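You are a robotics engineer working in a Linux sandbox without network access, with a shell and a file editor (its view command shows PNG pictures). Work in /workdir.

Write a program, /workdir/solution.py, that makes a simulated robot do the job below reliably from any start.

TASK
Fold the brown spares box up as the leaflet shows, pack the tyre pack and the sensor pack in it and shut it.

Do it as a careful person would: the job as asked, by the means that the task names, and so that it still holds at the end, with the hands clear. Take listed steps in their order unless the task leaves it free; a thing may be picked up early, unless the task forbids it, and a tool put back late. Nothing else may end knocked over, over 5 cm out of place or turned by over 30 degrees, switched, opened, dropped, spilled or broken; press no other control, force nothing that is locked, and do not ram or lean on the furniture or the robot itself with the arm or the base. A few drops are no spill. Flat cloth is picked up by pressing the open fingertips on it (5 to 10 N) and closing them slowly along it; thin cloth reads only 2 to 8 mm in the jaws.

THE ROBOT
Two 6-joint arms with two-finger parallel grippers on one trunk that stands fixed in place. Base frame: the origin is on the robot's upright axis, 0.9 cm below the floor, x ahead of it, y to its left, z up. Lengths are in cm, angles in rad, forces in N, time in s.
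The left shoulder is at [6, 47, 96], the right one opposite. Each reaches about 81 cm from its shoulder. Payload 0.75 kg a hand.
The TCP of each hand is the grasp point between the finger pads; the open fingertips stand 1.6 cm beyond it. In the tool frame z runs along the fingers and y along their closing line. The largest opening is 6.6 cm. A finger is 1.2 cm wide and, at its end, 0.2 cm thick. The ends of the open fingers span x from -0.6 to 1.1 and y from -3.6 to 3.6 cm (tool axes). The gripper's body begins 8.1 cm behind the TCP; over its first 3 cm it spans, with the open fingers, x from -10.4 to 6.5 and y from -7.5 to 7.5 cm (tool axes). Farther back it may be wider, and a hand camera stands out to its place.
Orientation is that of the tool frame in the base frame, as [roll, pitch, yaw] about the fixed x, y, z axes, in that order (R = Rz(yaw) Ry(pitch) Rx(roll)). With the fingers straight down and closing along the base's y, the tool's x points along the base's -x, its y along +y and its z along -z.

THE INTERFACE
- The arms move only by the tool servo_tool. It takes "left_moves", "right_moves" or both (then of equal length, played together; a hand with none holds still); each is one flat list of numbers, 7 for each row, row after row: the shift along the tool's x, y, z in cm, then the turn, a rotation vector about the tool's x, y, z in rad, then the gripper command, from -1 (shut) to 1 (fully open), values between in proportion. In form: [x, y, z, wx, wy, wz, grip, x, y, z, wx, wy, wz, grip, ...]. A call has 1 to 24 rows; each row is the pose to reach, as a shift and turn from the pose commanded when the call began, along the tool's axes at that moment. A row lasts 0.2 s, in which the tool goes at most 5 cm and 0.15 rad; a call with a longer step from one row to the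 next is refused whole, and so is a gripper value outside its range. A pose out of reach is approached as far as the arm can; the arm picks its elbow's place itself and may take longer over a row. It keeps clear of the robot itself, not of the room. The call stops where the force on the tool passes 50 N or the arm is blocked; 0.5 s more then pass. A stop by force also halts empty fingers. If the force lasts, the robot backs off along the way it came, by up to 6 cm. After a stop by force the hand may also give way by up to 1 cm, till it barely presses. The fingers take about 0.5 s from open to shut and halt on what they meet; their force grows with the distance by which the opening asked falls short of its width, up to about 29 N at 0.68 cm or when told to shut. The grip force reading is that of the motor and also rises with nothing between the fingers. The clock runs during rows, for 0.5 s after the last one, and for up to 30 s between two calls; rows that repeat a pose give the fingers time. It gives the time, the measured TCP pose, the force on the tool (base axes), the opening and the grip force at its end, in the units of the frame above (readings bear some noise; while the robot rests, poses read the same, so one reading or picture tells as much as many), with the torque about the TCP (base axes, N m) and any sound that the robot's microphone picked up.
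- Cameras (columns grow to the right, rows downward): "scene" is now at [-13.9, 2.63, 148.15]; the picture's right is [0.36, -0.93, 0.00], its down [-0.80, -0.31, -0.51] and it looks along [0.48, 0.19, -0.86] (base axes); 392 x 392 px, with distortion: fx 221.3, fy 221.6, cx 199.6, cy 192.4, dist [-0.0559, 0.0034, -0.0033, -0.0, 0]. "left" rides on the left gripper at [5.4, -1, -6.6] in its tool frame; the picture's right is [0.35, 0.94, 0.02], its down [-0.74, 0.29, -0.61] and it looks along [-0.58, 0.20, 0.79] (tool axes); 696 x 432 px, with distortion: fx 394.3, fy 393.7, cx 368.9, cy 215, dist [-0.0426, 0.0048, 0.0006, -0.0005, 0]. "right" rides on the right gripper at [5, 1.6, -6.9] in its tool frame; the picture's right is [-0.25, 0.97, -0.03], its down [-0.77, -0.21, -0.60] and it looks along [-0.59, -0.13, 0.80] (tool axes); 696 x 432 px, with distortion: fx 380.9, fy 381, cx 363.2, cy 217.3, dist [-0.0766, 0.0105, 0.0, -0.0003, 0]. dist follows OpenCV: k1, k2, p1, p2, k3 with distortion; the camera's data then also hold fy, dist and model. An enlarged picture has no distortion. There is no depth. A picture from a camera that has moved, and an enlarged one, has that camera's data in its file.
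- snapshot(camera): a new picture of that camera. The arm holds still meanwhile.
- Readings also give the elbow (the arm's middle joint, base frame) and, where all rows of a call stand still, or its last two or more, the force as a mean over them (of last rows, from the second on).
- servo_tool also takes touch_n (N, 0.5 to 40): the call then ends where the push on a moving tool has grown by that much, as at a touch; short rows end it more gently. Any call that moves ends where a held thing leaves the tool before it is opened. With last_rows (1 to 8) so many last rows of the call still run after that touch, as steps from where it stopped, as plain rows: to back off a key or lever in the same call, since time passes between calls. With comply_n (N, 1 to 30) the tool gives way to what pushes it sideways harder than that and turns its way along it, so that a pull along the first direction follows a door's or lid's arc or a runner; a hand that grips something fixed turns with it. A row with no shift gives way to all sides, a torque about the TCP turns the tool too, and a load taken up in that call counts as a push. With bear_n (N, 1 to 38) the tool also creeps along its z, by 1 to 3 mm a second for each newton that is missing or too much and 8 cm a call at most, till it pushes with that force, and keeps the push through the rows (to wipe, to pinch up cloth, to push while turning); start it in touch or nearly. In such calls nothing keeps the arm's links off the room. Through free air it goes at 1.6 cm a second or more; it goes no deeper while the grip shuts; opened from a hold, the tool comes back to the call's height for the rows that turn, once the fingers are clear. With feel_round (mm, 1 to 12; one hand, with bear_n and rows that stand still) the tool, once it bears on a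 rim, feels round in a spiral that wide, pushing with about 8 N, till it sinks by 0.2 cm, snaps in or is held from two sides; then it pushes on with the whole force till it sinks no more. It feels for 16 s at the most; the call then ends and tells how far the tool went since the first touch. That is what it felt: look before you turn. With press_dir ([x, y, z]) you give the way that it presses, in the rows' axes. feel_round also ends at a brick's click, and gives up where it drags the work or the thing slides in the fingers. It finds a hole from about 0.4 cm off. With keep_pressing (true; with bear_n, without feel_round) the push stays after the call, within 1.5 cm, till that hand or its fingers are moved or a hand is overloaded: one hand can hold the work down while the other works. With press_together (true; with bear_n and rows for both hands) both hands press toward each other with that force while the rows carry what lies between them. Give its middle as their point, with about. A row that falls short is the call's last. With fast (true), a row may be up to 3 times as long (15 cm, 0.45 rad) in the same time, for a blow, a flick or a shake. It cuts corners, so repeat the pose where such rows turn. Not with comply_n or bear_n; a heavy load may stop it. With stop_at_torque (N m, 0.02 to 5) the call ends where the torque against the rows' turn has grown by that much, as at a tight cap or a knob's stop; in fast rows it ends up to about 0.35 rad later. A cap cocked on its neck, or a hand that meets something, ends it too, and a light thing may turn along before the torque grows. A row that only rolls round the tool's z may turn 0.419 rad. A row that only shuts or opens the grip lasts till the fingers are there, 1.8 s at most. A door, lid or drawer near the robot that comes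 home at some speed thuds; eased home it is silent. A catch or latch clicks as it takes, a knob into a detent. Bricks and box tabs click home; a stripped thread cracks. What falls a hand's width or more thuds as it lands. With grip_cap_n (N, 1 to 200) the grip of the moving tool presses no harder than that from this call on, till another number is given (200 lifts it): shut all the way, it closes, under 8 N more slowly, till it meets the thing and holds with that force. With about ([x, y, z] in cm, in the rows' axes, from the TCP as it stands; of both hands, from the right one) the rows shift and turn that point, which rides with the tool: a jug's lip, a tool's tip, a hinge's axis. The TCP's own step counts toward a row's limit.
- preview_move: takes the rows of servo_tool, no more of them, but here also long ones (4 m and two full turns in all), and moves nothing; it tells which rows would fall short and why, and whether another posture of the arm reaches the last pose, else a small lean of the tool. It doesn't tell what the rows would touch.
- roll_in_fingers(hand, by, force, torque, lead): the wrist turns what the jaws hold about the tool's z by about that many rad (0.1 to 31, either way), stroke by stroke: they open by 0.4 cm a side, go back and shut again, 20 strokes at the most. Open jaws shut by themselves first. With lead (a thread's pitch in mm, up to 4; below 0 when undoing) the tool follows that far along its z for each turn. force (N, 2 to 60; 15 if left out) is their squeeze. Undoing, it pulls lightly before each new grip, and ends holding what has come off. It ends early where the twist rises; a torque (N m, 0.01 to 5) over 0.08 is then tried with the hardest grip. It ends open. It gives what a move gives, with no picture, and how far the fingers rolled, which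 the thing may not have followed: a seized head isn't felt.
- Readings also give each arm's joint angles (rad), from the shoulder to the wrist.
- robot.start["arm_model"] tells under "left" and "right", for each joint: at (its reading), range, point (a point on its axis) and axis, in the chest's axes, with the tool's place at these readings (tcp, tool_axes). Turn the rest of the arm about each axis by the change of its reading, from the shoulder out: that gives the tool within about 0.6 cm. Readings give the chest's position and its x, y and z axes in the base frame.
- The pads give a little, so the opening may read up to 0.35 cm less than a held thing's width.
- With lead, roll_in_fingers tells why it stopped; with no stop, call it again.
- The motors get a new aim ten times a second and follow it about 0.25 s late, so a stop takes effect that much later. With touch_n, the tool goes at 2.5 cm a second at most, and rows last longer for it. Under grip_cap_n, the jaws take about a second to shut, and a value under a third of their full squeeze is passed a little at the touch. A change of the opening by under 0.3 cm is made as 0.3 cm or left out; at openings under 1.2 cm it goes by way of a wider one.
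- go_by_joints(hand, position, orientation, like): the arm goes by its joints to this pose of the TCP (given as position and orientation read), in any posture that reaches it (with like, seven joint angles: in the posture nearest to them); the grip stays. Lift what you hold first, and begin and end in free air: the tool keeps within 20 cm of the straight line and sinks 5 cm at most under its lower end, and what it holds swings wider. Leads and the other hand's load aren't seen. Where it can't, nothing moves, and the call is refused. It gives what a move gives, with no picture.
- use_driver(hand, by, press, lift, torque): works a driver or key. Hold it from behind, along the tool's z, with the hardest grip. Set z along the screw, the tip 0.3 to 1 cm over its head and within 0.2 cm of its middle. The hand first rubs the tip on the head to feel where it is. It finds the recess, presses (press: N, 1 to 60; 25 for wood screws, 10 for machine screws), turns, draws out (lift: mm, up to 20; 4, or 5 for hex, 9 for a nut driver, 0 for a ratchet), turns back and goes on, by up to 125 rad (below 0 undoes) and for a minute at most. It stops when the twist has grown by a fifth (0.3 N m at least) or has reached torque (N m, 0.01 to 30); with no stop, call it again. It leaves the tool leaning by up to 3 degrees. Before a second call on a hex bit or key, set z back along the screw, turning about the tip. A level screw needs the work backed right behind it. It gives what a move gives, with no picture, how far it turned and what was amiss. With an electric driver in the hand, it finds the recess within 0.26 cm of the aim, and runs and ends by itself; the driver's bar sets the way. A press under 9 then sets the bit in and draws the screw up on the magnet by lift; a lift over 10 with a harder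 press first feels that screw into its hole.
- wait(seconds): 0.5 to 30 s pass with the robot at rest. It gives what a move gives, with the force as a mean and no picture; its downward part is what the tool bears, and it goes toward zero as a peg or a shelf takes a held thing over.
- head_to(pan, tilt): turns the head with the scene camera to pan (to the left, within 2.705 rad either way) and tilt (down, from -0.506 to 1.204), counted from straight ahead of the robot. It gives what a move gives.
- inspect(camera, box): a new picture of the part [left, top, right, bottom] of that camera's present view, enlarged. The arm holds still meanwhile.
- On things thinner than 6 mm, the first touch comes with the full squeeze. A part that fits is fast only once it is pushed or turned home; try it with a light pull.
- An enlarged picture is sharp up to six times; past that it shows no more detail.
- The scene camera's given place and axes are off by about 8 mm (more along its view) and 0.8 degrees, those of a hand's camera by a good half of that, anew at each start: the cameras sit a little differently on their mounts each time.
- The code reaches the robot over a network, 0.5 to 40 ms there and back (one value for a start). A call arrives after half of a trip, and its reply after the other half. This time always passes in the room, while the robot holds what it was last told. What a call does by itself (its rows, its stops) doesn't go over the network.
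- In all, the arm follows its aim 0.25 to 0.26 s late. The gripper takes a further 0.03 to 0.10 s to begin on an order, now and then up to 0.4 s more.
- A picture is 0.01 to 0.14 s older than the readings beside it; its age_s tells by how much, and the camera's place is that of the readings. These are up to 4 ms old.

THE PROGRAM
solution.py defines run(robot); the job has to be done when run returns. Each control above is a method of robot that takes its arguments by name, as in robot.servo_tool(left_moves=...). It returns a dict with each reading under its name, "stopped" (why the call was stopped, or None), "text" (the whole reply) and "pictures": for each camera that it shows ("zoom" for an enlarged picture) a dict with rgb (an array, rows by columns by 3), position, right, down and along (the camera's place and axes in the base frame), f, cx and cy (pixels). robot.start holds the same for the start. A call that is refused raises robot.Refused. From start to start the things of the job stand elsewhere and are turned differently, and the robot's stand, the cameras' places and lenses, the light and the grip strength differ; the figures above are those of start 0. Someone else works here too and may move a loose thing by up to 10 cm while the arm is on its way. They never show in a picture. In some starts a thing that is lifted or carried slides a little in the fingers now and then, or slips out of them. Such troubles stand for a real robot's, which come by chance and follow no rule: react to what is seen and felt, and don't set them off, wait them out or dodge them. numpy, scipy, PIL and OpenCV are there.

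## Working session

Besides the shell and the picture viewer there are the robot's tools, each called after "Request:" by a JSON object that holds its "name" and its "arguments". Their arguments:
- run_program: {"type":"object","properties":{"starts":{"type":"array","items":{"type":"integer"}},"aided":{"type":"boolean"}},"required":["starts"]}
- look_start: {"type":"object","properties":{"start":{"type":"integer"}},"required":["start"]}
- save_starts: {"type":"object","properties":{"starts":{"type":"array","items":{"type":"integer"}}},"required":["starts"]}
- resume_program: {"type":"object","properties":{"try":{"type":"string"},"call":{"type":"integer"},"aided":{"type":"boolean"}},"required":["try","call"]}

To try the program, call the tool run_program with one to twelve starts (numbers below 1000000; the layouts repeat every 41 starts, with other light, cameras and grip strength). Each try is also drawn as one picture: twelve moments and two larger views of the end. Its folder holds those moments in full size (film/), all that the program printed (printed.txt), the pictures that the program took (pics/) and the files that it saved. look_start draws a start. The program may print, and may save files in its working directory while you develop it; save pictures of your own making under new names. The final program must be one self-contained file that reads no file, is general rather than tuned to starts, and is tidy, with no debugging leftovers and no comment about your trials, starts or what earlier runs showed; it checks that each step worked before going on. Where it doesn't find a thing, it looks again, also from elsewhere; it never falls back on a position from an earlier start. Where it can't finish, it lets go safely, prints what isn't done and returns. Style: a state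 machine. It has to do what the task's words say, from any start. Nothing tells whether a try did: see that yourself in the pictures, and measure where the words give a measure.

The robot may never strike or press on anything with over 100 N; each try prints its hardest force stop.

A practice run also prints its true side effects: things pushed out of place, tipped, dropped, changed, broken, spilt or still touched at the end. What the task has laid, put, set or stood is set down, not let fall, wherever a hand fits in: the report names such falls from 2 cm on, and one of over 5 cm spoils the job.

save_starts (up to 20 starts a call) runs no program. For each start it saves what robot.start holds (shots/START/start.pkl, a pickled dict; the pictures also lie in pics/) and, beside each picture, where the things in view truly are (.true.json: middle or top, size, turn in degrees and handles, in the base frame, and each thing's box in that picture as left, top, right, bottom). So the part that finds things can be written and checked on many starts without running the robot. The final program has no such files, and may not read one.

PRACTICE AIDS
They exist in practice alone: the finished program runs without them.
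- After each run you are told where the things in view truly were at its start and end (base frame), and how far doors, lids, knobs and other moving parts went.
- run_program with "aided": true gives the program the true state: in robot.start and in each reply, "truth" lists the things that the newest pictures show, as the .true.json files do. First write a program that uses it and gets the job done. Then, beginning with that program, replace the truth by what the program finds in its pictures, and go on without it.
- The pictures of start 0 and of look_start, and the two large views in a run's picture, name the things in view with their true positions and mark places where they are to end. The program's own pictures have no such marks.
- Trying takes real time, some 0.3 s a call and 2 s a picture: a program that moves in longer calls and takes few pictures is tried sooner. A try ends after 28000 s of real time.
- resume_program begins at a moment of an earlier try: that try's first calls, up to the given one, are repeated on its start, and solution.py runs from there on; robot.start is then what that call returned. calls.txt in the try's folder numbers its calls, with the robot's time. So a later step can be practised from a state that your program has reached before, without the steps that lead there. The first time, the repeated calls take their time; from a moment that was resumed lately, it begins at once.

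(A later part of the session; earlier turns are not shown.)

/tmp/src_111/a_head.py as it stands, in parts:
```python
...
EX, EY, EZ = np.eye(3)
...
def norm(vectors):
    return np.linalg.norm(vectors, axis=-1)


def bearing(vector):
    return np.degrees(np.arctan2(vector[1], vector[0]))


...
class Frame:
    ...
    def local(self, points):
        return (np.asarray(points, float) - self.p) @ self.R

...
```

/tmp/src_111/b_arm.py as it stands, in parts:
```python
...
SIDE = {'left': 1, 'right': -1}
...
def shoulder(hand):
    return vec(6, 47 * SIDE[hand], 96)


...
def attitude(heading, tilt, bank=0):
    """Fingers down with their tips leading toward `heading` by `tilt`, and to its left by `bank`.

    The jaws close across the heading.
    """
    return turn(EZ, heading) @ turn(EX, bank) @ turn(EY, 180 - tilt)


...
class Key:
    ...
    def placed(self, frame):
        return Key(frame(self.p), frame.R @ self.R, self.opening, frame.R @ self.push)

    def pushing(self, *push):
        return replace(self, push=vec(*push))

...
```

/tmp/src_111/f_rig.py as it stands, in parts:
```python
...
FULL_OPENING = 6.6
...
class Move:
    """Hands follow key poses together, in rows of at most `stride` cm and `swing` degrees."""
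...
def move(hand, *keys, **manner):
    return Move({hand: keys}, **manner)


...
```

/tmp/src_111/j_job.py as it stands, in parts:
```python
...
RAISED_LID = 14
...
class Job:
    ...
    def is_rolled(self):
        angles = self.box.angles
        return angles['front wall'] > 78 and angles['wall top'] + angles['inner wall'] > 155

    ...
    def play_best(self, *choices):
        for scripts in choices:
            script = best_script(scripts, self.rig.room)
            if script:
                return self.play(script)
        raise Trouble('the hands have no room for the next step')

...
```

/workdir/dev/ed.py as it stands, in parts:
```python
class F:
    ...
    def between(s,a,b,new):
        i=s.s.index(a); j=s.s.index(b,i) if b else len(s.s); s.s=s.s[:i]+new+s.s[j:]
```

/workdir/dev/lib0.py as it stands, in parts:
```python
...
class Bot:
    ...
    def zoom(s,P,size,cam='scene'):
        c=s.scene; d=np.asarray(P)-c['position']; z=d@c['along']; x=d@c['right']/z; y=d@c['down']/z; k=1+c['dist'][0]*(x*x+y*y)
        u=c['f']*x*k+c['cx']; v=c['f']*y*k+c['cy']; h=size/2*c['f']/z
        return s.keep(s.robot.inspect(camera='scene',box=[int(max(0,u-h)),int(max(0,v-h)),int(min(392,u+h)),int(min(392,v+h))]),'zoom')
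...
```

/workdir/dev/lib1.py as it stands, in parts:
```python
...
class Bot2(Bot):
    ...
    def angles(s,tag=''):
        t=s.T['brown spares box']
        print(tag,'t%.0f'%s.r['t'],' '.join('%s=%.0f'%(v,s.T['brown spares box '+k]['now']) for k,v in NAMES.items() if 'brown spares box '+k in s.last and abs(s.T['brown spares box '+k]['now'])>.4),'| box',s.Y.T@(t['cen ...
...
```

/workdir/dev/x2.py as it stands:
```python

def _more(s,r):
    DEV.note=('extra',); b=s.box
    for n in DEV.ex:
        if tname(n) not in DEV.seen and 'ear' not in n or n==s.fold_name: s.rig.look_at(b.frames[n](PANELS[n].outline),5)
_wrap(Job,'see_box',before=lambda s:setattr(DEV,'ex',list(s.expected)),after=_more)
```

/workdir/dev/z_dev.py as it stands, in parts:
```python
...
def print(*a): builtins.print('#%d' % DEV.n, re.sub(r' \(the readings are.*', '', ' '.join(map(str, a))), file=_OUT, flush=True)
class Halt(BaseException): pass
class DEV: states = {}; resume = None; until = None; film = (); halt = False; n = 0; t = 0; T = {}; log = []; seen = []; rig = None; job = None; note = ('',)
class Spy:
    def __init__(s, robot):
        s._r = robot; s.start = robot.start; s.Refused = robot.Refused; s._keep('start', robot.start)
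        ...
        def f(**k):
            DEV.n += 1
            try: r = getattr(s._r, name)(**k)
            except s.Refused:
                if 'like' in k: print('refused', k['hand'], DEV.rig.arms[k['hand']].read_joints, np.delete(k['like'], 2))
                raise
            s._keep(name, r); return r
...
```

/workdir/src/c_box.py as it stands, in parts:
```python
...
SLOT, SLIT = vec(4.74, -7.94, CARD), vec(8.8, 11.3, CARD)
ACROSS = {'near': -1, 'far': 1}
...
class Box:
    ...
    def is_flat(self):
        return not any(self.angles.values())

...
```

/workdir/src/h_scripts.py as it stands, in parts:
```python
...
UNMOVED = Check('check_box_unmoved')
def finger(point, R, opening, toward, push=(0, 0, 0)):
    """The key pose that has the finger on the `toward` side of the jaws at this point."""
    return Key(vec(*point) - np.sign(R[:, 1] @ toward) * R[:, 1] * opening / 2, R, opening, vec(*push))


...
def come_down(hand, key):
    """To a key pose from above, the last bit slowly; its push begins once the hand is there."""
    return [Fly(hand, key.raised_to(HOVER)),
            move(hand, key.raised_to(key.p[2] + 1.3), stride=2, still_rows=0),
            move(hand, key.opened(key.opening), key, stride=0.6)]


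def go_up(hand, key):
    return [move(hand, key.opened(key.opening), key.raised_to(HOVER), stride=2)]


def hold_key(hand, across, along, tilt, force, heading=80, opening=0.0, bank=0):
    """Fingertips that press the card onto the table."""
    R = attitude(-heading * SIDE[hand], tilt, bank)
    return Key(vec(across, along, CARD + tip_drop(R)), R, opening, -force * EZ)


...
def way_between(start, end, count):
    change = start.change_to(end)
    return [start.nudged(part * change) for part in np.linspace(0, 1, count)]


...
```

Request:
{"name": "run_program", "arguments": {"starts": [22,23,10], "aided": true}}

```text
start 22: the program ran to its end; ended at 165 s after 138 calls; force stops 0; side effects: none; picture: runs/114_start22/film.png
truly, at the start (base frame, cm): brown spares box middle [41.0, 8.4, 75.0], turned -46.0 degrees; tyre pack middle [40.4, -23.5, 75.8], turned 87.0 degrees; brown spares box inside top [41.1, 8.5, 75.1], turned -46.0 degrees; sensor pack middle [30.8, -16.4, 75.8], turned 48.0 degrees; brown spares box right front ear middle [40.7, -7.6, 75.0], turned to -0.0 degrees (shut 90.0, open 0.0); brown spares box left side middle [33.1, 16.5, 75.0], turned to -0.0 degrees (shut 90.0, open 0.0); brown spares box left front ear middle [25.0, 8.7, 75.0], turned to -0.0 degrees (shut 90.0, open 0.0); brown spares box inner wall middle [28.5, -3.6, 75.0], turned to -0.0 degrees (shut 90.0, open 0.0); brown spares box wall top middle [30.6, -1.5, 75.0], turned to -0.0 degrees (shut 90.0, open 0.0); brown spares box left back ear middle [41.3, 24.3, 75.0], turned to 0.0 degrees (shut 90.0, open 0.0); brown spares box front wall middle [32.8, 0.5, 75.0], turned to -0.0 degrees (shut 90.0, open 0.0); brown spares box right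 side middle [48.8, 0.2, 75.0], turned to -0.0 degrees (shut 90.0, open 0.0); brown spares box back wall middle [49.1, 16.2, 75.0], turned to -0.0 degrees (shut 90.0, open 0.0); brown spares box left lid wing middle [50.1, 31.3, 75.0], turned to 0.0 degrees (shut 90.0, open 0.0); brown spares box right back ear middle [56.9, 8.0, 75.0], turned to 0.0 degrees (shut 90.0, open 0.0); brown spares box lid middle [56.9, 23.7, 75.0], turned to 0.0 degrees (shut 90.0, open 0.0)
truly, at the end (base frame, cm): brown spares box middle [37.3, 3.8, 75.0], turned -15.0 degrees; tyre pack middle [40.7, -27.6, 75.8], turned 29.0 degrees; brown spares box inside top [37.4, 4.0, 75.2], turned -15.0 degrees; sensor pack middle [30.2, -27.5, 75.8], turned 39.0 degrees; brown spares box lid flap middle [45.5, 35.2, 75.0], turned to 0.0 degrees (shut 90.0, open 0.0); brown spares box left lid wing middle [33.0, 28.1, 75.0], turned to 0.1 degrees (shut 90.0, open 0.0); brown spares box lid middle [42.9, 25.2, 75.0], turned to 0.0 degrees (shut 90.0, open 0.0); brown spares box left back ear middle [29.2, 17.5, 75.0], turned to 0.0 degrees (shut 90.0, open 0.0); brown spares box right lid wing middle [52.9, 23.0, 75.0], turned to 0.1 degrees (shut 90.0, open 0.0); brown spares box back wall middle [40.2, 14.8, 75.0], turned to -0.0 degrees (shut 90.0, open 0.0); brown spares box inner wall middle [33.0, -12.9, 75.0], turned to -0.0 degrees (shut 90.0, open 0.0)
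truly, parts that move: brown spares box right front ear turns from 90 (shut) to 0 (open) degrees: -0 at the start, -0 to -0 on the way, 0 at the end; brown spares box left side turns from 90 (shut) to 0 (open) degrees: -0 at the start, -0 to -0 on the way, 0 at the end; brown spares box left front ear turns from 90 (shut) to 0 (open) degrees: -0 at the start, -0 to -0 on the way, 0 at the end; brown spares box inner wall turns from 90 (shut) to 0 (open) degrees: -0 at the start, -0 to -0 on the way, -0 at the end; brown spares box wall top turns from 90 (shut) to 0 (open) degrees: -0 at the start, -0 to -0 on the way, -0 at the end; brown spares box left back ear turns from 90 (shut) to 0 (open) degrees: 0 at the start, 0 to 0 on the way, 0 at the end; brown spares box front wall turns from 90 (shut) to 0 (open) degrees: -0 at the start, -0 to -0 on the way, 0 at the end; brown spares box right side turns from 90 (shut) to 0 (open) degrees: -0 at the start, -0 to 0.1 on the way, 0 at the end

start 23: the program ran to its end; ended at 213 s after 174 calls; force stops 0; side effects: none; picture: runs/114_start23/film.png
truly, at the start (base frame, cm): brown spares box middle [43.7, 10.6, 75.1], turned 45.0 degrees; tyre pack middle [37.9, -15.8, 75.9], turned 151.0 degrees; brown spares box inside top [43.5, 10.8, 75.2], turned 45.0 degrees; sensor pack middle [53.5, -17.2, 75.8], turned 113.0 degrees; brown spares box back wall middle [35.7, 18.7, 75.1], turned to -0.0 degrees (shut 90.0, open 0.0); brown spares box left back ear middle [27.7, 10.7, 75.1], turned to 0.0 degrees (shut 90.0, open 0.0); brown spares box lid middle [28.1, 26.4, 75.1], turned to 0.0 degrees (shut 90.0, open 0.0); brown spares box left lid wing middle [20.6, 19.5, 75.1], turned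 to 0.0 degrees (shut 90.0, open 0.0); brown spares box left side middle [35.6, 2.7, 75.1], turned to 0.0 degrees (shut 90.0, open 0.0); brown spares box right back ear middle [43.8, 26.6, 75.1], turned to 0.0 degrees (shut 90.0, open 0.0); brown spares box right lid wing middle [35.2, 33.9, 75.1], turned to 0.0 degrees (shut 90.0, open 0.0); brown spares box right side middle [51.7, 18.6, 75.1], turned to -0.0 degrees (shut 90.0, open 0.0); brown spares box lid flap middle [20.9, 33.8, 75.1], turned to 0.0 degrees (shut 90.0, open 0.0); brown spares box front wall middle [51.6, 2.6, 75.1], turned to -0.0 degrees (shut 90.0, open 0.0); brown spares box left front ear middle [43.5, -5.3, 75.1], turned to -0.0 degrees (shut 90.0, open 0.0); brown spares box wall top middle [53.7, 0.4, 75.1], turned to -0.0 degrees (shut 90.0, open 0.0)
truly, at the end (base frame, cm): brown spares box middle [43.5, -11.3, 75.1], turned 17.0 degrees; tyre pack middle [34.4, -39.8, 75.9], turned -166.0 degrees; brown spares box inside top [43.4, -11.2, 75.2], turned 17.0 degrees; sensor pack middle [53.4, -37.3, 75.8], turned 11.0 degrees; brown spares box left front ear middle [36.0, -25.4, 75.1], turned to 0.0 degrees (shut 90.0, open 0.0); brown spares box inner wall middle [48.6, -27.8, 75.1], turned to -0.0 degrees (shut 90.0, open 0.0); brown spares box lid flap middle [33.8, 19.7, 75.1], turned to 0.0 degrees (shut 90.0, open 0.0); brown spares box wall top middle [47.7, -25.0, 75.1], turned to -0.0 degrees (shut 90.0, open 0.0); brown spares box front wall middle [46.8, -22.2, 75.1], turned to 0.0 degrees (shut 90.0, open 0.0); brown spares box left side middle [32.7, -14.7, 75.1], turned to 0.3 degrees (shut 90.0, open 0.0)
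truly, parts that move: brown spares box back wall turns from 90 (shut) to 0 (open) degrees: -0 at the start, -0 to -0 on the way, 0 at the end; brown spares box left back ear turns from 90 (shut) to 0 (open) degrees: 0 at the start, 0 to 0.1 on the way, 0.1 at the end; brown spares box lid turns from 90 (shut) to 0 (open) degrees: 0 at the start, 0 to 0.1 on the way, -0 at the end; brown spares box left lid wing turns from 90 (shut) to 0 (open) degrees: 0 at the start, 0 to 0 on the way, 0 at the end; brown spares box left side turns from 90 (shut) to 0 (open) degrees: 0 at the start, 0 to 0.3 on the way, 0.3 at the end; brown spares box right back ear turns from 90 (shut) to 0 (open) degrees: 0 at the start, 0 to 0.1 on the way, 0 at the end; brown spares box right lid wing turns from 90 (shut) to 0 (open) degrees: 0 at the start, 0 to 0.1 on the way, 0.1 at the end; brown spares box right side turns from 90 (shut) to 0 (open) degrees: -0 at the start, -0 to 0.1 on the way, 0 at the end

start 10: the program ran to its end; ended at 216 s after 176 calls; force stops 0; side effects: none; picture: runs/114_start10/film.png
truly, at the start (base frame, cm): brown spares box middle [27.5, 10.9, 73.6], turned 4.0 degrees; tyre pack middle [39.8, -25.6, 74.3], turned -67.0 degrees; brown spares box inside top [27.5, 11.1, 73.7], turned 4.0 degrees; sensor pack middle [52.7, -5.4, 74.4], turned 99.0 degrees; brown spares box right side middle [38.8, 11.8, 73.6], turned to -0.0 degrees (shut 90.0, open 0.0); brown spares box back wall middle [26.7, 22.2, 73.6], turned to -0.0 degrees (shut 90.0, open 0.0); brown spares box right back ear middle [37.9, 23.0, 73.6], turned to 0.0 degrees (shut 90.0, open 0.0); brown spares box front wall middle [28.4, -0.4, 73.6], turned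 to -0.0 degrees (shut 90.0, open 0.0); brown spares box right front ear middle [39.6, 0.5, 73.6], turned to -0.0 degrees (shut 90.0, open 0.0); brown spares box wall top middle [28.6, -3.4, 73.6], turned to -0.0 degrees (shut 90.0, open 0.0); brown spares box lid middle [25.9, 33.0, 73.6], turned to 0.0 degrees (shut 90.0, open 0.0); brown spares box right lid wing middle [36.1, 34.1, 73.6], turned to 0.0 degrees (shut 90.0, open 0.0); spares box leaflet middle [59.6, 25.7, 86.7], turned -85.0 degrees; brown spares box inner wall middle [28.8, -6.3, 73.6], turned to -0.0 degrees (shut 90.0, open 0.0); brown spares box lid flap middle [25.1, 43.3, 73.6], turned to 0.0 degrees (shut 90.0, open 0.0)
truly, at the end (base frame, cm): brown spares box middle [40.4, -15.0, 73.6], turned 19.0 degrees; tyre pack middle [61.7, -32.2, 74.3], turned -165.0 degrees; brown spares box inside top [40.4, -14.9, 73.7], turned 19.0 degrees; sensor pack middle [30.1, -38.2, 74.4], turned -160.0 degrees; brown spares box left front ear middle [33.5, -29.4, 73.6], turned to 0.0 degrees (shut 90.0, open 0.0); brown spares box inner wall middle [46.1, -31.3, 73.6], turned to -0.1 degrees (shut 90.0, open 0.0); brown spares box wall top middle [45.1, -28.5, 73.6], turned to -0.1 degrees (shut 90.0, open 0.0); brown spares box front wall middle [44.2, -25.7, 73.6], turned to 0.1 degrees (shut 90.0, open 0.0); spares box leaflet middle [59.6, 25.7, 86.7], turned -85.0 degrees; brown spares box left side middle [29.7, -18.8, 73.6], turned to 0.0 degrees (shut 90.0, open 0.0); brown spares box lid flap middle [29.7, 15.6, 73.6], turned to 0.0 degrees (shut 90.0, open 0.0)
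truly, parts that move: brown spares box right side turns from 90 (shut) to 0 (open) degrees: -0 at the start, -0 to 0.1 on the way, 0.1 at the end; brown spares box back wall turns from 90 (shut) to 0 (open) degrees: -0 at the start, -0.1 to 0.1 on the way, 0 at the end; brown spares box right back ear turns from 90 (shut) to 0 (open) degrees: 0 at the start, 0 to 1.2 on the way, 1.2 at the end; brown spares box front wall turns from 90 (shut) to 0 (open) degrees: -0 at the start, -0.2 to 0.1 on the way, 0.1 at the end; brown spares box right front ear turns from 90 (shut) to 0 (open) degrees: -0 at the start, -0 to -0 on the way, 0 at the end; brown spares box wall top turns from 90 (shut) to 0 (open) degrees: -0 at the start, -0.1 to -0 on the way, -0.1 at the end; brown spares box lid turns from 90 (shut) to 0 (open) degrees: 0 at the start, 0 to 0.5 on the way, -0 at the end; brown spares box right lid wing turns from 90 (shut) to 0 (open) degrees: 0 at the start, 0 to 0.1 on the way, 0.1 at the end
```

```bash
cd /workdir && dev/o 3 60
```

```text
== 114_start10
#80 cal [-0.22 -0.01 -0.08  0.15]
#80 leaflet [50. 25.] 4
#85 at 27.4 10.8 4 > clear t[ 40. -26.]
#100 > clear s[53. -5.]
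#103 clear: the sensor pack has moved
#109 > clear s[48. -1.]
#124 > shift 40 -16 18
#128     l d[-0.   0.   0.3] F[-4  7 27]
#132     r d[-0.   0.   0.1] F[-1  0 13]
#135     moved[ 0.3 -0.7  0.8] l d[-7.2 22.7  0.7] F[-4  5  5] r d[-11.8  25.2  -0.3] F[-8  9 10]
#137     moved[ 2.1 -3.7  3.5] l d[-6.1 18.6  0.5] F[-4  6  5] r d[-9.5 22.3 -0.3] F[-6 13 14]
#139     moved[ 4.1 -7.3  6. ] l d[-5.  14.6  0.4] F[-3  7  5] r d[-7.  19.3 -0.2] F[-6 18 16]
#141     moved[  5.9 -10.4   8.2] l d[-4.1 10.6  0.5] F[ 3 -6 -3] r d[-4.8 16.4 -0.2] F[ 0 -2  1]
#141 shift: stopped in row 12 (right hand): the arm was blocked (hand on something outside); the commanded pose is now the measured one
#150 at 33.6 0.2 11 > shift 40 -16 18
#154     l d[-0.3  0.1  0.2] F[-3  5 20]
#158     r d[-0.2 -0.  -0.1] F[ 1 -1 13]
#161     moved[ 0.3 -1.5  1.2] l d[-2.1 12.5  0.2] F[-8 15 10] r d[-3.7 14.4 -0.4] F[-2 13 10]
#163     moved[ 1.1 -5.4  3.7] l d[-1.6  8.   0.3] F[-5 12  8] r d[-2.3 10.8 -0.3] F[-1 16 11]
#165     moved[ 2.  -9.8  5.9] l d[-1.3  3.6  0.3] F[-5 13  8] r d[-1.1  6.7 -0.3] F[-1 16 11]
#167     moved[  2.7 -13.6   7.2] l d[-1.2 -0.1  0.2] F[-7 16  8] r d[-0.1  3.1 -0.3] F[-1 15 11]
#176 at 40.2 -14.9 19 > calibrate t[ 62. -32.]
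#176 sim 214 real 195 cpu 26
== 114_start22
#80 cal [-0.29 -0.36  0.09  0.29]
#80 leaflet [63.  2.] -30
#85 at 40.5 8.4 -46 > clear t[ 40. -24.]
#99 > clear s[ 31. -16.]
#114 > shift 36 2 -6
#118     l d[-0.1 -0.3 -0.1] F[12  3 12]
#122     r d[-0.3 -0.3 -0.2] F[-1  5 10]
#125     moved[-0.1 -1.2  6.8] l d[ 8.3  3.6 -0. ] F[18  7 10] r d[-3.5  1.2 -0.3] F[-9  8  8]
#127     moved[ 0.3 -3.5 20.7] l d[ 4.5  2.6 -0.1] F[13  6 12] r d[-1.5  1.1 -0.3] F[-9  9 10]
#129     moved[ 0.6 -5.4 30.3] l d[ 1.8  1.3 -0. ] F[15  7 13] r d[-0.7  1.  -0.2] F[-9  6  9]
#138 at 37.0 3.9 -14 > calibrate t[ 40. -28.]
#138 sim 163 real 149 cpu 22
== 114_start23
#82 cal [-0.01  0.74 -0.02  0.9 ]
#82 leaflet [61. 20.] 26
#88 at 43.2 11.0 45 > clear s[ 53. -16.]
#103 > clear t[ 38. -15.]
#118 > shift 42 -12 6
#122     l d[-0.2  0.1 -0. ] F[-2  4 11]
#126     r d[-0.1  0.5  0. ] F[-5  1 12]
#129     moved[-0.6 -0.3  0.7] l d[ 9.1 23.1  0.2] F[-1 10  7] r d[16.7 10.6 -0.2] F[20  4  9]
#131     moved[-2.2 -1.7 -3.1] l d[ 7.5 18.7  0.2] F[ 0 11  8] r d[14.2  9.6 -0.2] F[20  7 11]
#133     moved[-4.5 -3.8 -8. ] l d[ 5.8 14.4  0.1] F[ 1 12  9] r d[11.5  8.2 -0.2] F[21  7 12]
#135     moved[ -6.9  -5.8 -11.7] l d[ 3.8 10.1  0.2] F[ 0 12  7] r d[ 9.   6.6 -0.2] F[18  6 15]
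#137     moved[ -9.3  -7.9 -14.5] l d[2.  6.1 0.1] F[ 0 13  7] r d[ 6.7  5.  -0.2] F[18  7 19]
#139     moved[-11.4  -9.7 -16.2] l d[-0.   1.8  0.2] F[ 1 16  8] r d[ 4.7  3.3 -0.1] F[17  6 18]
#141     moved[-12.2 -10.3 -16.7] l d[-0.8  0.3  0. ] F[ 0 16  8] r d[ 3.9  2.7 -0.1] F[16  6 16]
#150 at 41.6 -7.3 27 > shift 42 -12 6
#154     moved[-0.  -0.1  0.4] l d[-0.4  0.1  0.1] F[-2  9 16]
#158     r d[-0.   0.3  0.1] F[ 1 -1 14]
#161     moved[-0.2 -0.6 -0.8] l d[-2.   6.  -0.1] F[-5 12  5] r d[ 4.1  4.9 -0.2] F[12  8 10]
#163     moved[-0.2 -2.  -5.4] l d[-1.5  1.5 -0.1] F[-6 14  8] r d[ 2.4  3.  -0.1] F[11  9 13]
#165     moved[-0.1 -2.9 -7.9] l d[-1.1 -0.1 -0.1] F[-8 16  8] r d[ 1.4  1.9 -0.2] F[12 10 11]
#174 at 43.2 -10.7 18 > calibrate t[ 35. -39.]
#174 sim 211 real 202 cpu 24
```

```bash
cd /workdir/dev && python3 - <<'E'
from ed import F
with F('h') as f:
    f.between("def dragging","def lid_slide_scripts",'''def dragged(press, places):
    keys = [press.placed(place) for place in places]
    travel = keys[-1].p - keys[0].p
    return [key.pushing(*key.push + 0.5 * norm(key.push) * travel / max(norm(travel), 2)) for key in keys]


def base_slide_scripts(box, goal, force=14):
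    """The open fingertips of one hand press on the base and take the blank along."""
    along = 0 if any(box.angles[f'{side} back ear'] > 20 for side in ACROSS) else 6
    places = way_between(box.place, goal, 6)
    for hand, heading, tilt in itertools.product(SIDE, (80, 100, 55), (15, 30, 42)):
        press = hold_key(hand, 0, along, tilt, force, heading, FULL_OPENING)
        yield [*placed(come_down(hand, press), box.place), UNMOVED,
               move(hand, *dragged(press, places), stride=0.6, swing=2, bearing=force - 2),
               *placed(go_up(hand, press), goal)]


def gap_slide_scripts(box, goal, force=6):
    """For fingers that slip on the flat blank: one catches in a slot, one in the slit by a back ear."""
    def short_of_gap(hand, gap, lead, tilt):
        outward = -SIDE[hand] * (bearing(places[2](gap) - shoulder(hand)) - places[2].yaw)
        R = attitude(-SIDE[hand] * np.clip(outward, 30, 110), tilt, 6 * SIDE[hand] * np.sign(gap[0]))
        ahead, over_corner = np.sign(box.place.local(places[1](gap)) - gap), 0.45 * np.sign(R[2, 0]) * R[:, 0]
        return finger(gap - ahead * lead + over_corner, R, FULL_OPENING, -EZ, -force * EZ)

    places = way_between(box.place, goal, 6)
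    for tilt, slit_side, slot_side in itertools.product((24, 34, 43), (1, -1), (-1, 1)):
        left = short_of_gap('left', SLIT * (slit_side, 1, 1), (0.5, 1.5, 0), tilt)
        right = short_of_gap('right', SLOT * (slot_side, 1, 1), (0.8, 0.5, 0), tilt)
        yield [*placed(come_down('left', left) + come_down('right', right), box.place), UNMOVED,
               Move({'left': dragged(left, places), 'right': dragged(right, places)},
                    stride=0.5, swing=2, bearing=force - 2),
               *placed(go_up('left', left) + go_up('right', right), goal)]


''')
with F('j') as f:
    f.between("        if self.is_rolled():\n            self.play_best(tray","        return self.look\n\n    def fold",'''        if self.is_rolled():
            ways = [tray_slide_scripts]
        elif box.angles['lid'] >= RAISED_LID:
            ways = [lid_slide_scripts, base_slide_scripts]
        elif box.is_flat() and self.shifts_in_a_row > 1:
            ways = [gap_slide_scripts, base_slide_scripts]
        else:
            ways = [base_slide_scripts]
        self.play_best(*(scripts(box, goal) for scripts in ways for goal in goals))
''')
E
cat > /tmp/set.py <<'E'
DEV.film=('shift',); DEV.below=1.5; DEV.view=[[-11,-12,0],[11,16,3]]; DEV.until=lambda s: s.tries[s.fold_name]>3 or s.tries['shift']>8
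E
./rs - - "$(cat /tmp/set.py)" x2.py; ls ../runs/111_start25/pics | tail -40 | tr '\n' ' '; cat ../src/d_see.py
```

```text
657_zoom.json 657_zoom.png 658_zoom.json 658_zoom.png 659_zoom.json 659_zoom.png 661_scene.json 661_scene.png 662_zoom.json 662_zoom.png 663_zoom.json 663_zoom.png 664_zoom.json 664_zoom.png 666_scene.json 666_scene.png 667_zoom.json 667_zoom.png 669_scene.json 669_scene.png 670_zoom.json 670_zoom.png 671_zoom.json 671_zoom.png 672_zoom.json 672_zoom.png 673_zoom.json 673_zoom.png 675_scene.json 675_scene.png 676_zoom.json 676_zoom.png 678_scene.json 678_scene.png 679_zoom.json 679_zoom.png 681_scene.json 681_scene.png 682_zoom.json 682_zoom.png # ---------------------------------------------------------------- seeing

PLATFORM_EDGE, PLATFORM_TOP = 17.7, 83.0
CAMERA_DOUBT = vec(0.8, 0.8, 1.3, 0.8, 0.8, 0.8)


class Picture:
    """A picture with its lens and its camera's frame (x right, y down, z ahead)."""

    def __init__(self, data):
        axes = np.stack([data['right'], data['down'], data['along']], 1)
        self.camera = Frame(vec(*data['position']), rotation(rotvec(axes)))
        self.focal = vec(data['f'], data.get('fy', data['f']))
        self.centre = vec(data['cx'], data['cy'])
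        self.distortion = vec(*data.get('dist', np.zeros(5)))
        self.rgb = cv2.GaussianBlur(np.asarray(data['rgb'], np.float32), (0, 0), 0.7)
        red, green, blue = np.moveaxis(np.log(self.rgb + 6), -1, 0)
        self.redness, self.blueness, self.light = red - green, blue - green, (red + green) / 2
        # Glare bleaches the card, so what is very bright counts as warm, too.
        glare = np.clip((self.rgb[..., 1] - 195) / 40, 0, 1)
        self.warmth = self.redness - 0.35 * self.blueness + 0.15 * glare
        self.covered = np.zeros(red.shape, np.float32)

    def project(self, points, camera=None):
        local = (camera or self.camera).local(points)
        flat = local[..., :2] / np.maximum(local[..., 2:], 0.5)
        k1, k2, p1, p2, _ = self.distortion
        x, y = np.moveaxis(np.clip(flat, -1.4, 1.4), -1, 0)
        r2 = np.minimum(x * x + y * y, 2)
        skew = np.stack([2 * p1 * x * y + p2 * (r2 + 2 * x * x),
                         p1 * (r2 + 2 * y * y) + 2 * p2 * x * y], -1)
        return (flat * (1 + k1 * r2 + k2 * r2 * r2)[..., None] + skew) * self.focal + self.centre

    def edge_axes(self, points, out):
        """For points on edges: their pixels, and unit steps along the edges and out across them."""
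        pixels, directions = self.project(points), np.cross(out, points - self.camera.p)
        along = self.project(points + 0.05 * directions / norm(directions)[:, None]) - pixels
        along /= norm(along)[:, None] + 1e-9
        normals = along[:, ::-1] * (1, -1)
        outward = (normals * (self.project(points + 0.05 * out) - pixels)).sum(1)
        return pixels, along, normals * np.sign(outward)[:, None]

    def on_level(self, pixels, height):
        """The points at this height that the pixels show."""
        flat = (np.asarray(pixels, float) - self.centre) / self.focal
        flat = cv2.undistortPoints(flat.reshape(-1, 1, 2), np.eye(3), self.distortion)[:, 0]
        rays = np.c_[flat, np.ones(len(flat))] @ self.camera.R.T
        return self.camera.p + rays * (height - self.camera.p[2]) / rays[:, 2:]

    @staticmethod
    def read(image, pixels, outside=0):
        grid = np.asarray(pixels, np.float32).reshape(len(pixels), -1, 2)
        values = cv2.remap(image, grid, None, cv2.INTER_LINEAR, borderValue=outside)
        return values.reshape(pixels.shape[:-1])

    def shows(self, points):
        """Whether points are in the picture, and hidden by neither the platform nor the fingers."""
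        eye = self.camera.p
        part = (PLATFORM_TOP - points[..., 2]) / max(eye[2] - points[..., 2].max(), 1)
        behind = points[..., 0] + np.minimum(part * (eye[0] - points[..., 0]), 0) < PLATFORM_EDGE + 1
        return ~behind & (self.read(self.covered, self.project(points), outside=1) < 0.01)

    def cover(self, corners, margin):
        hull = cv2.convexHull(np.clip(self.project(corners), -5000, 5000).astype(np.int32))
        cv2.fillPoly(self.covered, [hull], 1)
        cv2.polylines(self.covered, [hull], True, 1, 2 * margin)


def level_grid(x_range, y_range, height, cell):
    x, y = np.meshgrid(np.arange(*x_range, cell), np.arange(*y_range, cell), indexing='ij')
    return np.stack([x, y, np.full(x.shape, height)], -1)


def disc(radius):
    return cv2.getStructuringElement(cv2.MORPH_ELLIPSE, (2 * radius + 1,) * 2)


def search_place(picture, image, outline_at, place, reach, swing, cell=0.4):
    """The place, within a reach and a swing, where the image drops most across an outline."""
    x, y, z = place.p
    eye, radius = picture.camera.p, 46
    span = reach + radius
    grid = level_grid((x - span, x + span), (y - span, y + span), z, cell)
    seen = cv2.erode(picture.shows(grid).astype(np.uint8), disc(3))
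    plan = cv2.GaussianBlur(picture.read(image, picture.project(grid)), (0, 0), 1.2)
    slope = np.stack(np.gradient(plan), -1) * seen[..., None]
    slope = cv2.GaussianBlur(slope / (norm(slope)[..., None] + 0.03), (0, 0), 1).astype(np.float32)
    size, matches = int(2 * radius / cell), []
    for yaw in place.yaw + np.arange(-swing, swing + 1, 2):
        points, out = outline_at(Frame.level(x, y, z, yaw))
        rays = np.stack([points, points + 0.2 * out]) - eye
        on, off = (eye + rays * (z - eye[2]) / rays[..., 2:])[..., :2]
        cells = np.clip(np.round((on - (x, y) + radius) / cell).astype(int), 0, size - 1)
        stencil = np.zeros((size, size, 2), np.float32)
        np.add.at(stencil, tuple(cells.T), (on - off) / norm(on - off)[:, None] / len(on))
        _, score, _, (j, i) = cv2.minMaxLoc(cv2.matchTemplate(slope, stencil, cv2.TM_CCORR))
        matches.append((score, x + i * cell - reach, y + j * cell - reach, z, yaw))
    return Frame.level(*max(matches)[1:])


def search_box(picture, box, reach, swing, names=PANELS):
    return box.at(search_place(picture, picture.warmth,
                               lambda place: box.at(place).silhouette(picture.camera.p, names),
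                               box.place, reach, swing))


class Edges:
    """Where a picture shows the card to end, within some pixels of where its edges should be.

    A step in warmth marks an edge, as does a big step in `image` close by. `image` tells its exact place.
    """

    def __init__(self, picture, image, points, out, within):
        seen = picture.shows(points)
        points, out = points[seen], out[seen]
        if len(points) < 30:
            raise Trouble('too little of the box is in view')
        pixels, along, normals = picture.edge_axes(points, out)
        steps = np.arange(-within - 2, within + 2.1, 0.5)
        lines = pixels[:, None] + normals[:, None] * steps[:, None]

        def drop_in(values, span):
            return np.mean([picture.read(values, lines + (aside * along - span * normals)[:, None])
                            - picture.read(values, lines + (aside * along + span * normals)[:, None])
                            for aside in (-1.5, 0, 1.5)], 0)

        drop, rows = drop_in(image, 1.25), np.arange(len(points))
        marked = np.maximum(drop_in(picture.warmth, 2.5), drop_in(picture.warmth, 6)) > 0.07
        marked |= (drop > 0.15) & (within <= 10)
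        peak = 1 + (drop * marked * (1 - 0.4 * abs(steps) / within))[:, 1:-1].argmax(1)
        before, top, after = (drop[rows, peak + k] for k in (-1, 0, 1))
        offsets = steps[peak] + np.clip((before - after) / (before - 2 * top + after - 1e-9), -1, 1) / 4
        found = marked[rows, peak] & (top > 0.05)
        self.picture, self.expected = picture, len(points)
        self.points, self.normals = points[found], normals[found]
        self.pixels = (pixels + normals * offsets[:, None])[found]

    def misses(self, camera):
        return ((self.picture.project(self.points, camera) - self.pixels) * self.normals).sum(1)

    def agreement(self, camera):
        """The share of the expected edges that were found where they belong."""
        return (abs(self.misses(camera)) < 1.5).sum() / self.expected


def fit_box(picture, box, names=PANELS):
    """The box placed exactly on its outline in the picture, and how well they agree."""
    for within in (8, 4, 3):
        edges = Edges(picture, picture.warmth, *box.silhouette(picture.camera.p, names), within)
        place = box.place

        def moved(change):
            return place.nudged(vec(change[0], change[1], 0, 0, 0, change[2]))

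        def camera(change):
            return place @ moved(change).inverse() @ picture.camera

        fit = least_squares(lambda change: np.r_[edges.misses(camera(change)), change],
                            np.zeros(3), loss='cauchy', f_scale=within / 4)
        box = box.at(moved(fit.x))
    return box, edges.agreement(camera(fit.x))


def fit_camera(picture, place, ranges):
    """Moves the picture's camera to where a flat blank at this place looks as it does.

    Gives the edges' agreement and the information that they hold on the camera's pose.
    """
    given, points = picture.camera, place(TOP_EDGES[0])
    out = np.cross(TOP_EDGES[1] @ place.R.T, given.p - points)
    out, red = out / norm(out)[:, None], picture.rgb[..., 0] / 255
    for within in ranges:
        edges, camera = Edges(picture, red, points, out, within), picture.camera

        def misses(change):
            moved = camera.nudged(change)
            return np.r_[edges.misses(moved), 0.1 * within * given.change_to(moved) / CAMERA_DOUBT]

        fit = least_squares(misses, np.zeros(6), loss='cauchy', f_scale=within / 5)
        picture.camera = camera.nudged(fit.x)
    return edges.agreement(picture.camera), fit.jac.T @ fit.jac


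def locate_camera(picture, blank):
    """Finds the true pose of a picture's camera from the flat blank, and gives the information on it."""
    given, fits = picture.camera, []
    for lift, reach in ((0, 8), (0, 0), (-2.5, 6), (2.5, 6)):
        picture.camera = replace(given, p=given.p + lift * EZ)
        if reach:
            apparent = search_box(picture, blank, reach, swing=8)
            picture.camera = blank.place @ apparent.place.inverse() @ picture.camera
        with suppress(Trouble):
            fit_camera(picture, blank.place, (28, 18, 10))
            fits.append((*fit_camera(picture, blank.place, (6, 3, 2)), picture.camera))
            if fits[-1][0] > 0.9:
                break
    agreement, information, picture.camera = max(fits, key=lambda fit: fit[0], default=(0, None, given))
    if agreement < 0.75:
        raise Trouble('the blank is not clear in the picture')
    return information


# ---------------------------------------------------------------- measuring the creases

IN_LINE = {'back wall': 'lid', 'lid': 'flap', 'front wall': 'wall top'}
FINER_STEPS = {'back wall': 0.4, 'lid': 0.5, 'front wall': 0.7}
SMALL_SHIFTS = np.diag((0.08, 0.08, 0, 0, 0, 0.3))[[0, 1, 5]]


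class Likeness:
    """Rates a box by how well its area and its visible edges and creases match a picture."""

    def __init__(self, picture, card, in_view, blur):
        def slope(image):
            return np.stack(np.gradient(image), -1)

        def blurred(image, width):
            return cv2.GaussianBlur(image.astype(np.float32), (0, 0), width)

        warmth = blurred(picture.warmth, 0.8)
        table, rise = np.percentile(warmth[in_view], 30), slope(warmth)
        like_card = np.clip(4 * (warmth - table) / (card[0] - 0.35 * card[1] - table) - 2, -1, 1)
        inward = rise / (norm(rise)[..., None] + 0.02)
        # Summed over an area, this gives the drop in warmth across the area's outline.
        enclosed = -np.gradient(inward[..., 0], axis=0) - np.gradient(inward[..., 1], axis=1)
        edge = blurred(norm(slope(picture.light)) + norm(rise), 1)
        edge = np.maximum(edge - np.median(edge), 0)
        self.picture = picture
        self.worth = np.concatenate([blurred(in_view * image, blur).ravel() for image in (
            enclosed + 0.03 * like_card, 0.1 * (edge / (edge + 0.03) - 0.3))])

    def __call__(self, box):
        def drawn(points):
            return np.round(16 * self.picture.project(points)).astype(np.int32)

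        origins, turns = stacked(box.frames.values())
        turns = np.swapaxes(turns, 1, 2)
        area, lines = drawing = np.zeros((2, *self.picture.light.shape), np.uint8)
        for corners in drawn(origins[:, None] + CORNERS @ turns):
            cv2.fillConvexPoly(area, cv2.convexHull(corners), 1, shift=4)
        strokes = origins[STROKE_PANELS, None] + STROKES @ turns[STROKE_PANELS]
        strokes = strokes[~STROKE_ON_CREASE | (abs(vec(*box.angles.values())) > 25)[STROKE_PANELS]]
        strokes = strokes[box.depth(self.picture.camera.p, strokes.mean(1), [CARD / 2]) > 0.996]
        cv2.polylines(lines, drawn(strokes), False, 1, 3, shift=4)
        return self.worth @ drawing.ravel()


def ways_to_vary(names):
    """Functions that change a box by some steps: in its place, in one crease, or in two in a line."""
    def shifted(way, box, steps):
        return box.at(box.place.nudged(steps * way))

    def bent(rates, box, steps):
        return box.folded({name: np.clip(box.angles[name] + steps * rate, -40, 150)
                           for name, rate in rates.items()})

    bends = [{name: FINER_STEPS.get(name, 1)} for name in names]
    bends += [{name: 1, IN_LINE[name]: -1.15} for name in names if IN_LINE.get(name) in names]
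    return [partial(bent, rates) for rates in bends] + [partial(shifted, way) for way in SMALL_SHIFTS]


def fit_creases(picture, card, box, expected):
    """The box as the picture shows it, after work that should have left the expected angles.

    Creases that were folded before may have crept a little; those that lie flat are left alone.
    """
    def climb(box, guess, likeness, names, steps):
        def rating(box):
            return likeness(box) - sum(
                (2 if name in expected else 10) * np.log1p(((box.angles[name] - guess.angles[name]) / 6) ** 2)
                for name in loose)

        best = rating(box)
        for vary in 2 * ways_to_vary(names):
            others = [vary(box, way * step) for step in steps for way in (1, -1)]
            best, box = max([(best, box), *zip(map(rating, others), others)], key=lambda fit: fit[0])
        return best, box, guess

    loose = [name for name in PANELS if name in expected or box.angles[name] > 20]
    pixels = np.argwhere(np.ones(picture.light.shape))[:, ::-1]
    in_view = picture.shows(picture.on_level(pixels, box.place.p[2]).reshape(picture.rgb.shape))
    rough, fair, fine = (Likeness(picture, card, in_view, blur) for blur in (3, 2, 0.8))
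    fits = []
    for guess in [box, box.folded(expected)] if expected else [box]:
        start = climb(guess, guess, rough, [name for name in loose if name in expected], range(6, 49, 6))[1]
        fits.append(climb(start, guess, fair, loose, (3, 7, 12, 20)))
    return climb(*max(fits, key=lambda fit: fit[0])[1:], fine, loose, (0.7, 1.5, 3))[1]
```

```bash
cd /workdir && tail -60 runs/111_start25/calls.txt | cut -c1-70 | awk '{printf "%s | ", $0}' | cut -c1-2500; python3 - <<'E'
import sys; sys.path.insert(0,'dev')
import glob,cv2,numpy as np
g=sorted(glob.glob('runs/111_start25/pics/*zoom.png'))
print([x[-12:-9] for x in g[-30:]])
ims=[cv2.resize(cv2.imread(x),(260,260)) for x in g[-26:-11]]
for im,x in zip(ims,g[-26:-11]): cv2.putText(im,x[-12:-9],(3,14),0,.5,(0,255,255))
cv2.imwrite('/tmp/a.png',np.vstack([np.hstack(ims[i:i+5]) for i in range(0,15,5)]))
E
```

```text
568 1064.9 s go_by_joints | 569 1066.2 s servo_tool | 570 1066.2 s snapshot | 571 1067.8 s servo_tool | 572 1071.1 s servo_tool | 573 1072.2 s servo_tool | 574 1076.5 s servo_tool | 575 1078.2 s servo_tool | 576 1080.7 s servo_tool | 577 1083.0 s go_by_joints | 578 1083.0 s inspect | 579 1084.3 s inspect | 580 1084.4 s inspect | 581 1086.6 s go_by_joints | 582 1090.0 s go_by_joints | 583 1090.0 s inspect | 584 1091.5 s servo_tool | 585 1094.2 s servo_tool | 586 1098.2 s servo_tool | 587 1102.7 s servo_tool | 588 1104.4 s servo_tool | 589 1107.9 s servo_tool | 590 1109.8 s servo_tool | 591 1110.7 s servo_tool | 592 1111.7 s servo_tool | 593 1112.8 s servo_tool | 594 1114.9 s servo_tool | 595 1120.4 s wait | 596 1122.5 s servo_tool | 597 1124.0 s servo_tool | 598 1127.0 s go_by_joints | 599 1128.8 s go_by_joints | 600 1128.9 s inspect | 601 1131.6 s inspect | 602 1131.7 s inspect | 603 1131.7 s inspect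 | 604 1131.8 s inspect | 605 1133.3 s head_to | 606 1133.3 s snapshot | 607 1133.4 s inspect | 608 1133.4 s inspect | 609 1133.5 s inspect | 610 1135.5 s head_to | 611 1135.5 s snapshot | 612 1135.5 s inspect | 613 1136.9 s head_to | 614 1136.9 s snapshot | 615 1136.9 s inspect | 616 1137.0 s inspect | 617 1137.1 s inspect | 618 1137.1 s inspect | 619 1138.5 s head_to | 620 1138.5 s snapshot | 621 1138.5 s inspect | 622 1140.3 s head_to | 623 1140.3 s snapshot | 624 1140.4 s inspect | 625 1141.8 s head_to | 626 1141.8 s snapshot | 627 1141.8 s inspect | 
['589', '590', '591', '593', '606', '607', '608', '619', '620', '621', '633', '634', '635', '638', '655', '656', '657', '658', '659', '662', '663', '664', '667', '670', '671', '672', '673', '676', '679', '682']
```

View /tmp/a.png

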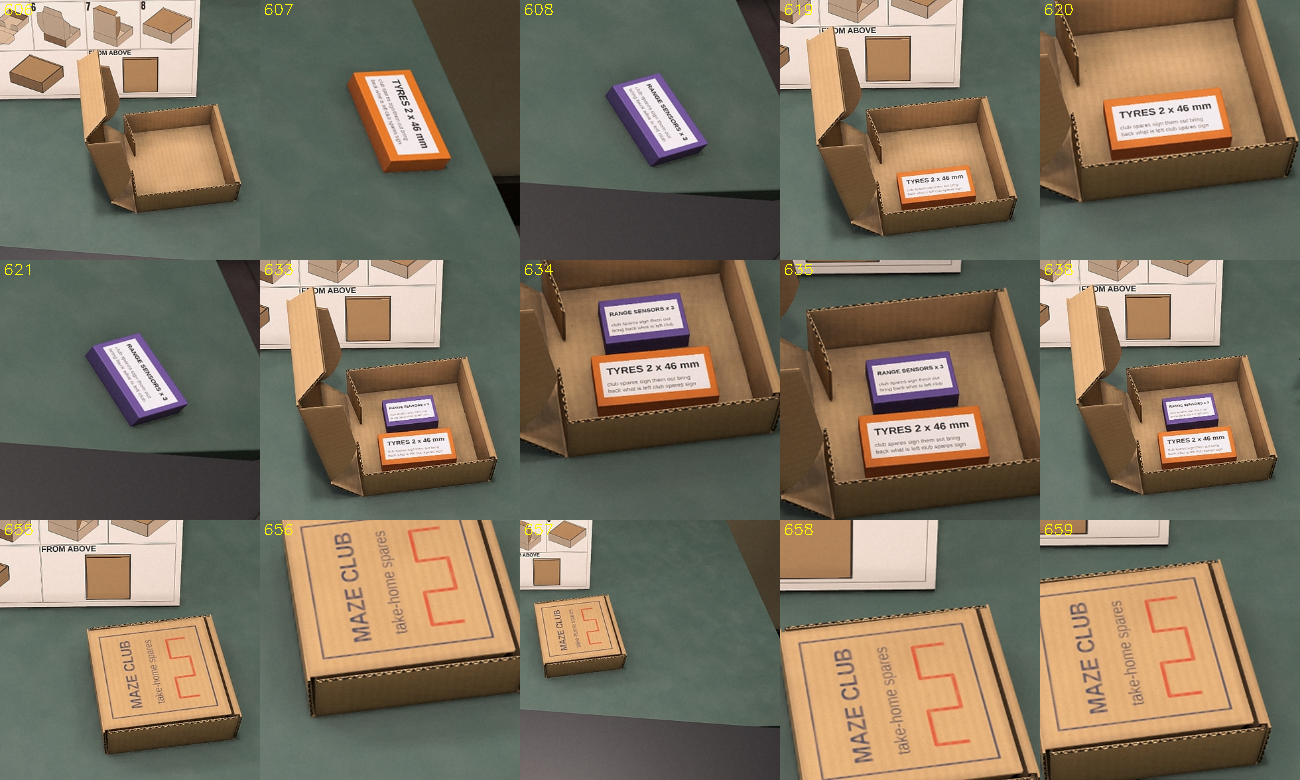

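```bash
cd /workdir/dev && grep -l fit_creases *.py; cat L.py; ls -t *.py | head -12; ls /tmp/data | tr '\n' ' '
```

```text
a4.py
# loads the program's sources for offline work
import sys,glob,pickle,json,os,time,types
sys.path.insert(0,'/workdir/dev')
from u import load,sheet
for _f in sorted(glob.glob('/workdir/src/[a-y]_*.py')): exec(compile(open(_f).read(),_f,'exec'))
np.set_printoptions(precision=2,suppress=True,linewidth=170)
if os.path.exists('/tmp/a.png'): os.remove('/tmp/a.png')
def draw(pic,*sets,scale=1):
    im=np.clip(pic.rgb*(1-.3*pic.covered[...,None]*vec(0,1,1)),0,255).astype(np.uint8); im=cv2.resize(im,None,fx=scale,fy=scale,interpolation=cv2.INTER_CUBIC)
    for P,c in zip(sets,[(255,0,0),(0,0,255),(255,255,0),(0,255,255),(255,0,255)]):
        for x in pic.project(P): cv2.circle(im,tuple(np.clip(((x+.5)*scale-.5)*8,-9999,99999).round().astype(int).tolist()),7,c,-1,cv2.LINE_AA,3)
    return im
def truth(i):
    T={}
    for f in glob.glob(f'/workdir/shots/{i}/pics/*.true.json'):
        for t in json.load(open(f))['things']: T[t['name']]=t
    return T
def tplace(t,dz=None): return Frame.level(*t['centre'][:2],t['foot_top_z'][0],t['yaw'])
def logs(pat):
    for f in sorted(glob.glob(f'/tmp/data/{pat}*.pkl')):
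        L=pickle.load(open(f,'rb'))
        for e in L:
            e['cam'],p=list(e['pics'].items())[0]; p['rgb']=cv2.imdecode(p['rgb'],1); e['pic']=p; e['note']=e['note'] or ('',)
        yield os.path.basename(f)[:-4],L
class DEV: T={}; seen=[]
_s=open('/workdir/dev/z_dev.py').read(); exec(_s[_s.index('def true_place'):_s.index('_run =')])
def tp(e): DEV.T=e['T']; DEV.seen=e['seen']; return true_place()
def fake(e,cal=False):
    r=dict(e['readings']); r['pictures']={e['cam']:e['pic']}
    rig=Rig(types.SimpleNamespace(start=r,snapshot=lambda **k:r,Refused=KeyError))
    if cal:
        for h,a in rig.arms.items(): a.zero_errors,a.camera_error=e['cal'][h]
    return rig
def spic(e):
    p=Picture(e['pic']); p.camera=p.camera@Frame(*e['se2']) if 'se2' in e else Frame(*e['scene_error'])@p.camera; return p
def ebox(e): return Box(Frame.level(*e['box'][0],e['box'][1]),e['box'][2])
def state(run,n):
    d=pickle.loads(pickle.load(open(f'/tmp/data/{run}.st','rb'))[n])
    return Room(*d['room'][:2],Frame(*d['room'][2])),Box(Frame(*d['box'][0]),d['box'][1]),{n:Pack(Frame(*f),z) for n,(f,z) in d['packs'].items()},d
lint.py
x4.py
leaf.py
sim.py
z_dev.py
x2.py
a5.py
a4.py
a2.py
a3.py
a1.py
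a0.py
056_start18.pkl 056_start2.pkl 057_start18.pkl 058_start18.pkl 059_start18.pkl 059_start18.st 059_start2.pkl 059_start2.st 060_start18.pkl 060_start18.st 061_start18.pkl 061_start18.st 062_start18.pkl 062_start18.st 063_start18.pkl 063_start18.st 064_start18.pkl 064_start18.st 065_start18.pkl 065_start18.st 066_start18.pkl 066_start18.st 067_start18.pkl 067_start18.st 068_start0.pkl 068_start0.st 068_start1.pkl 068_start1.st 068_start2.pkl 068_start2.st 068_start3.pkl 068_start3.st 068_start4.pkl 068_start4.st 068_start5.pkl 068_start5.st 069_start1.pkl 069_start1.st 070_start5.pkl 070_start5.st 071_start1.pkl 071_start1.st 072_start1.pkl 072_start1.st 073_start1.pkl 073_start1.st 074_start1.pkl 074_start1.st 075_start5.pkl 075_start5.st 076_start1.pkl 076_start1.st 077_start1.pkl 077_start1.st 078_start1.pkl 078_start1.st 079_start1.pkl 079_start1.st 080_start0.pkl 080_start0.st 080_start2.pkl 080_start2.st 080_start3.pkl 080_start3.st 080_start4.pkl 080_start4.st 080_start5.pkl 080_start5.st 080_start6.pkl 080_start6.st 083_start5.pkl 083_start5.st 084_start5.pkl 084_start5.st 085_start6.pkl 085_start6.st 086_start6.pkl 086_start6.st 088_start6.pkl 088_start6.st 089_start6.pkl 089_start6.st 090_start6.pkl 090_start6.st 091_start6.pkl 091_start6.st 092_start0.pkl 092_start0.st 092_start1.pkl 092_start1.st 092_start10.pkl 092_start10.st 092_start11.pkl 092_start11.st 092_start13.pkl 092_start13.st 092_start2.pkl 092_start2.st 092_start3.pkl 092_start3.st 092_start4.pkl 092_start4.st 092_start53.pkl 092_start53.st 092_start7.pkl 092_start7.st 092_start8.pkl 092_start8.st 092_start9.pkl 092_start9.st 093_start10.pkl 093_start10.st 094_start9.pkl 094_start9.st 095_start9.pkl 095_start9.st 096_start9.pkl 096_start9.st 097_start9.pkl 097_start9.st 098_start9.pkl 098_start9.st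 099_start9.pkl 099_start9.st 100_start10.pkl 100_start10.st 101_start10.pkl 101_start10.st 102_start1.pkl 102_start1.st 103_start1.pkl 103_start1.st 104_start0.pkl 104_start0.st 104_start1.pkl 104_start1.st 104_start10.pkl 104_start10.st 104_start12.pkl 104_start12.st 104_start13.pkl 104_start13.st 104_start14.pkl 104_start14.st 104_start15.pkl 104_start15.st 104_start16.pkl 104_start16.st 104_start18.pkl 104_start18.st 104_start2.pkl 104_start2.st 104_start5.pkl 104_start5.st 104_start9.pkl 104_start9.st 105_start0.pkl 105_start0.st 106_start0.pkl 106_start0.st 106_start10.pkl 106_start10.st 106_start12.pkl 106_start12.st 106_start17.pkl 106_start17.st 106_start18.pkl 106_start18.st 106_start19.pkl 106_start19.st 106_start44.pkl 106_start44.st 106_start48.pkl 106_start48.st 106_start49.pkl 106_start49.st 106_start5.pkl 106_start5.st 106_start53.pkl 106_start53.st 106_start6.pkl 106_start6.st 107_start6.pkl 107_start6.st 108_start6.pkl 108_start6.st 109_start10.pkl 109_start10.st 110_start10.pkl 110_start10.st 112_start10.pkl 112_start10.st 112_start22.pkl 112_start22.st 112_start23.pkl 112_start23.st 113_start10.pkl 113_start10.st 113_start22.pkl 113_start22.st 113_start23.pkl 113_start23.st 114_start10.pkl 114_start10.st 114_start22.pkl 114_start22.st 114_start23.pkl 114_start23.st 
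```

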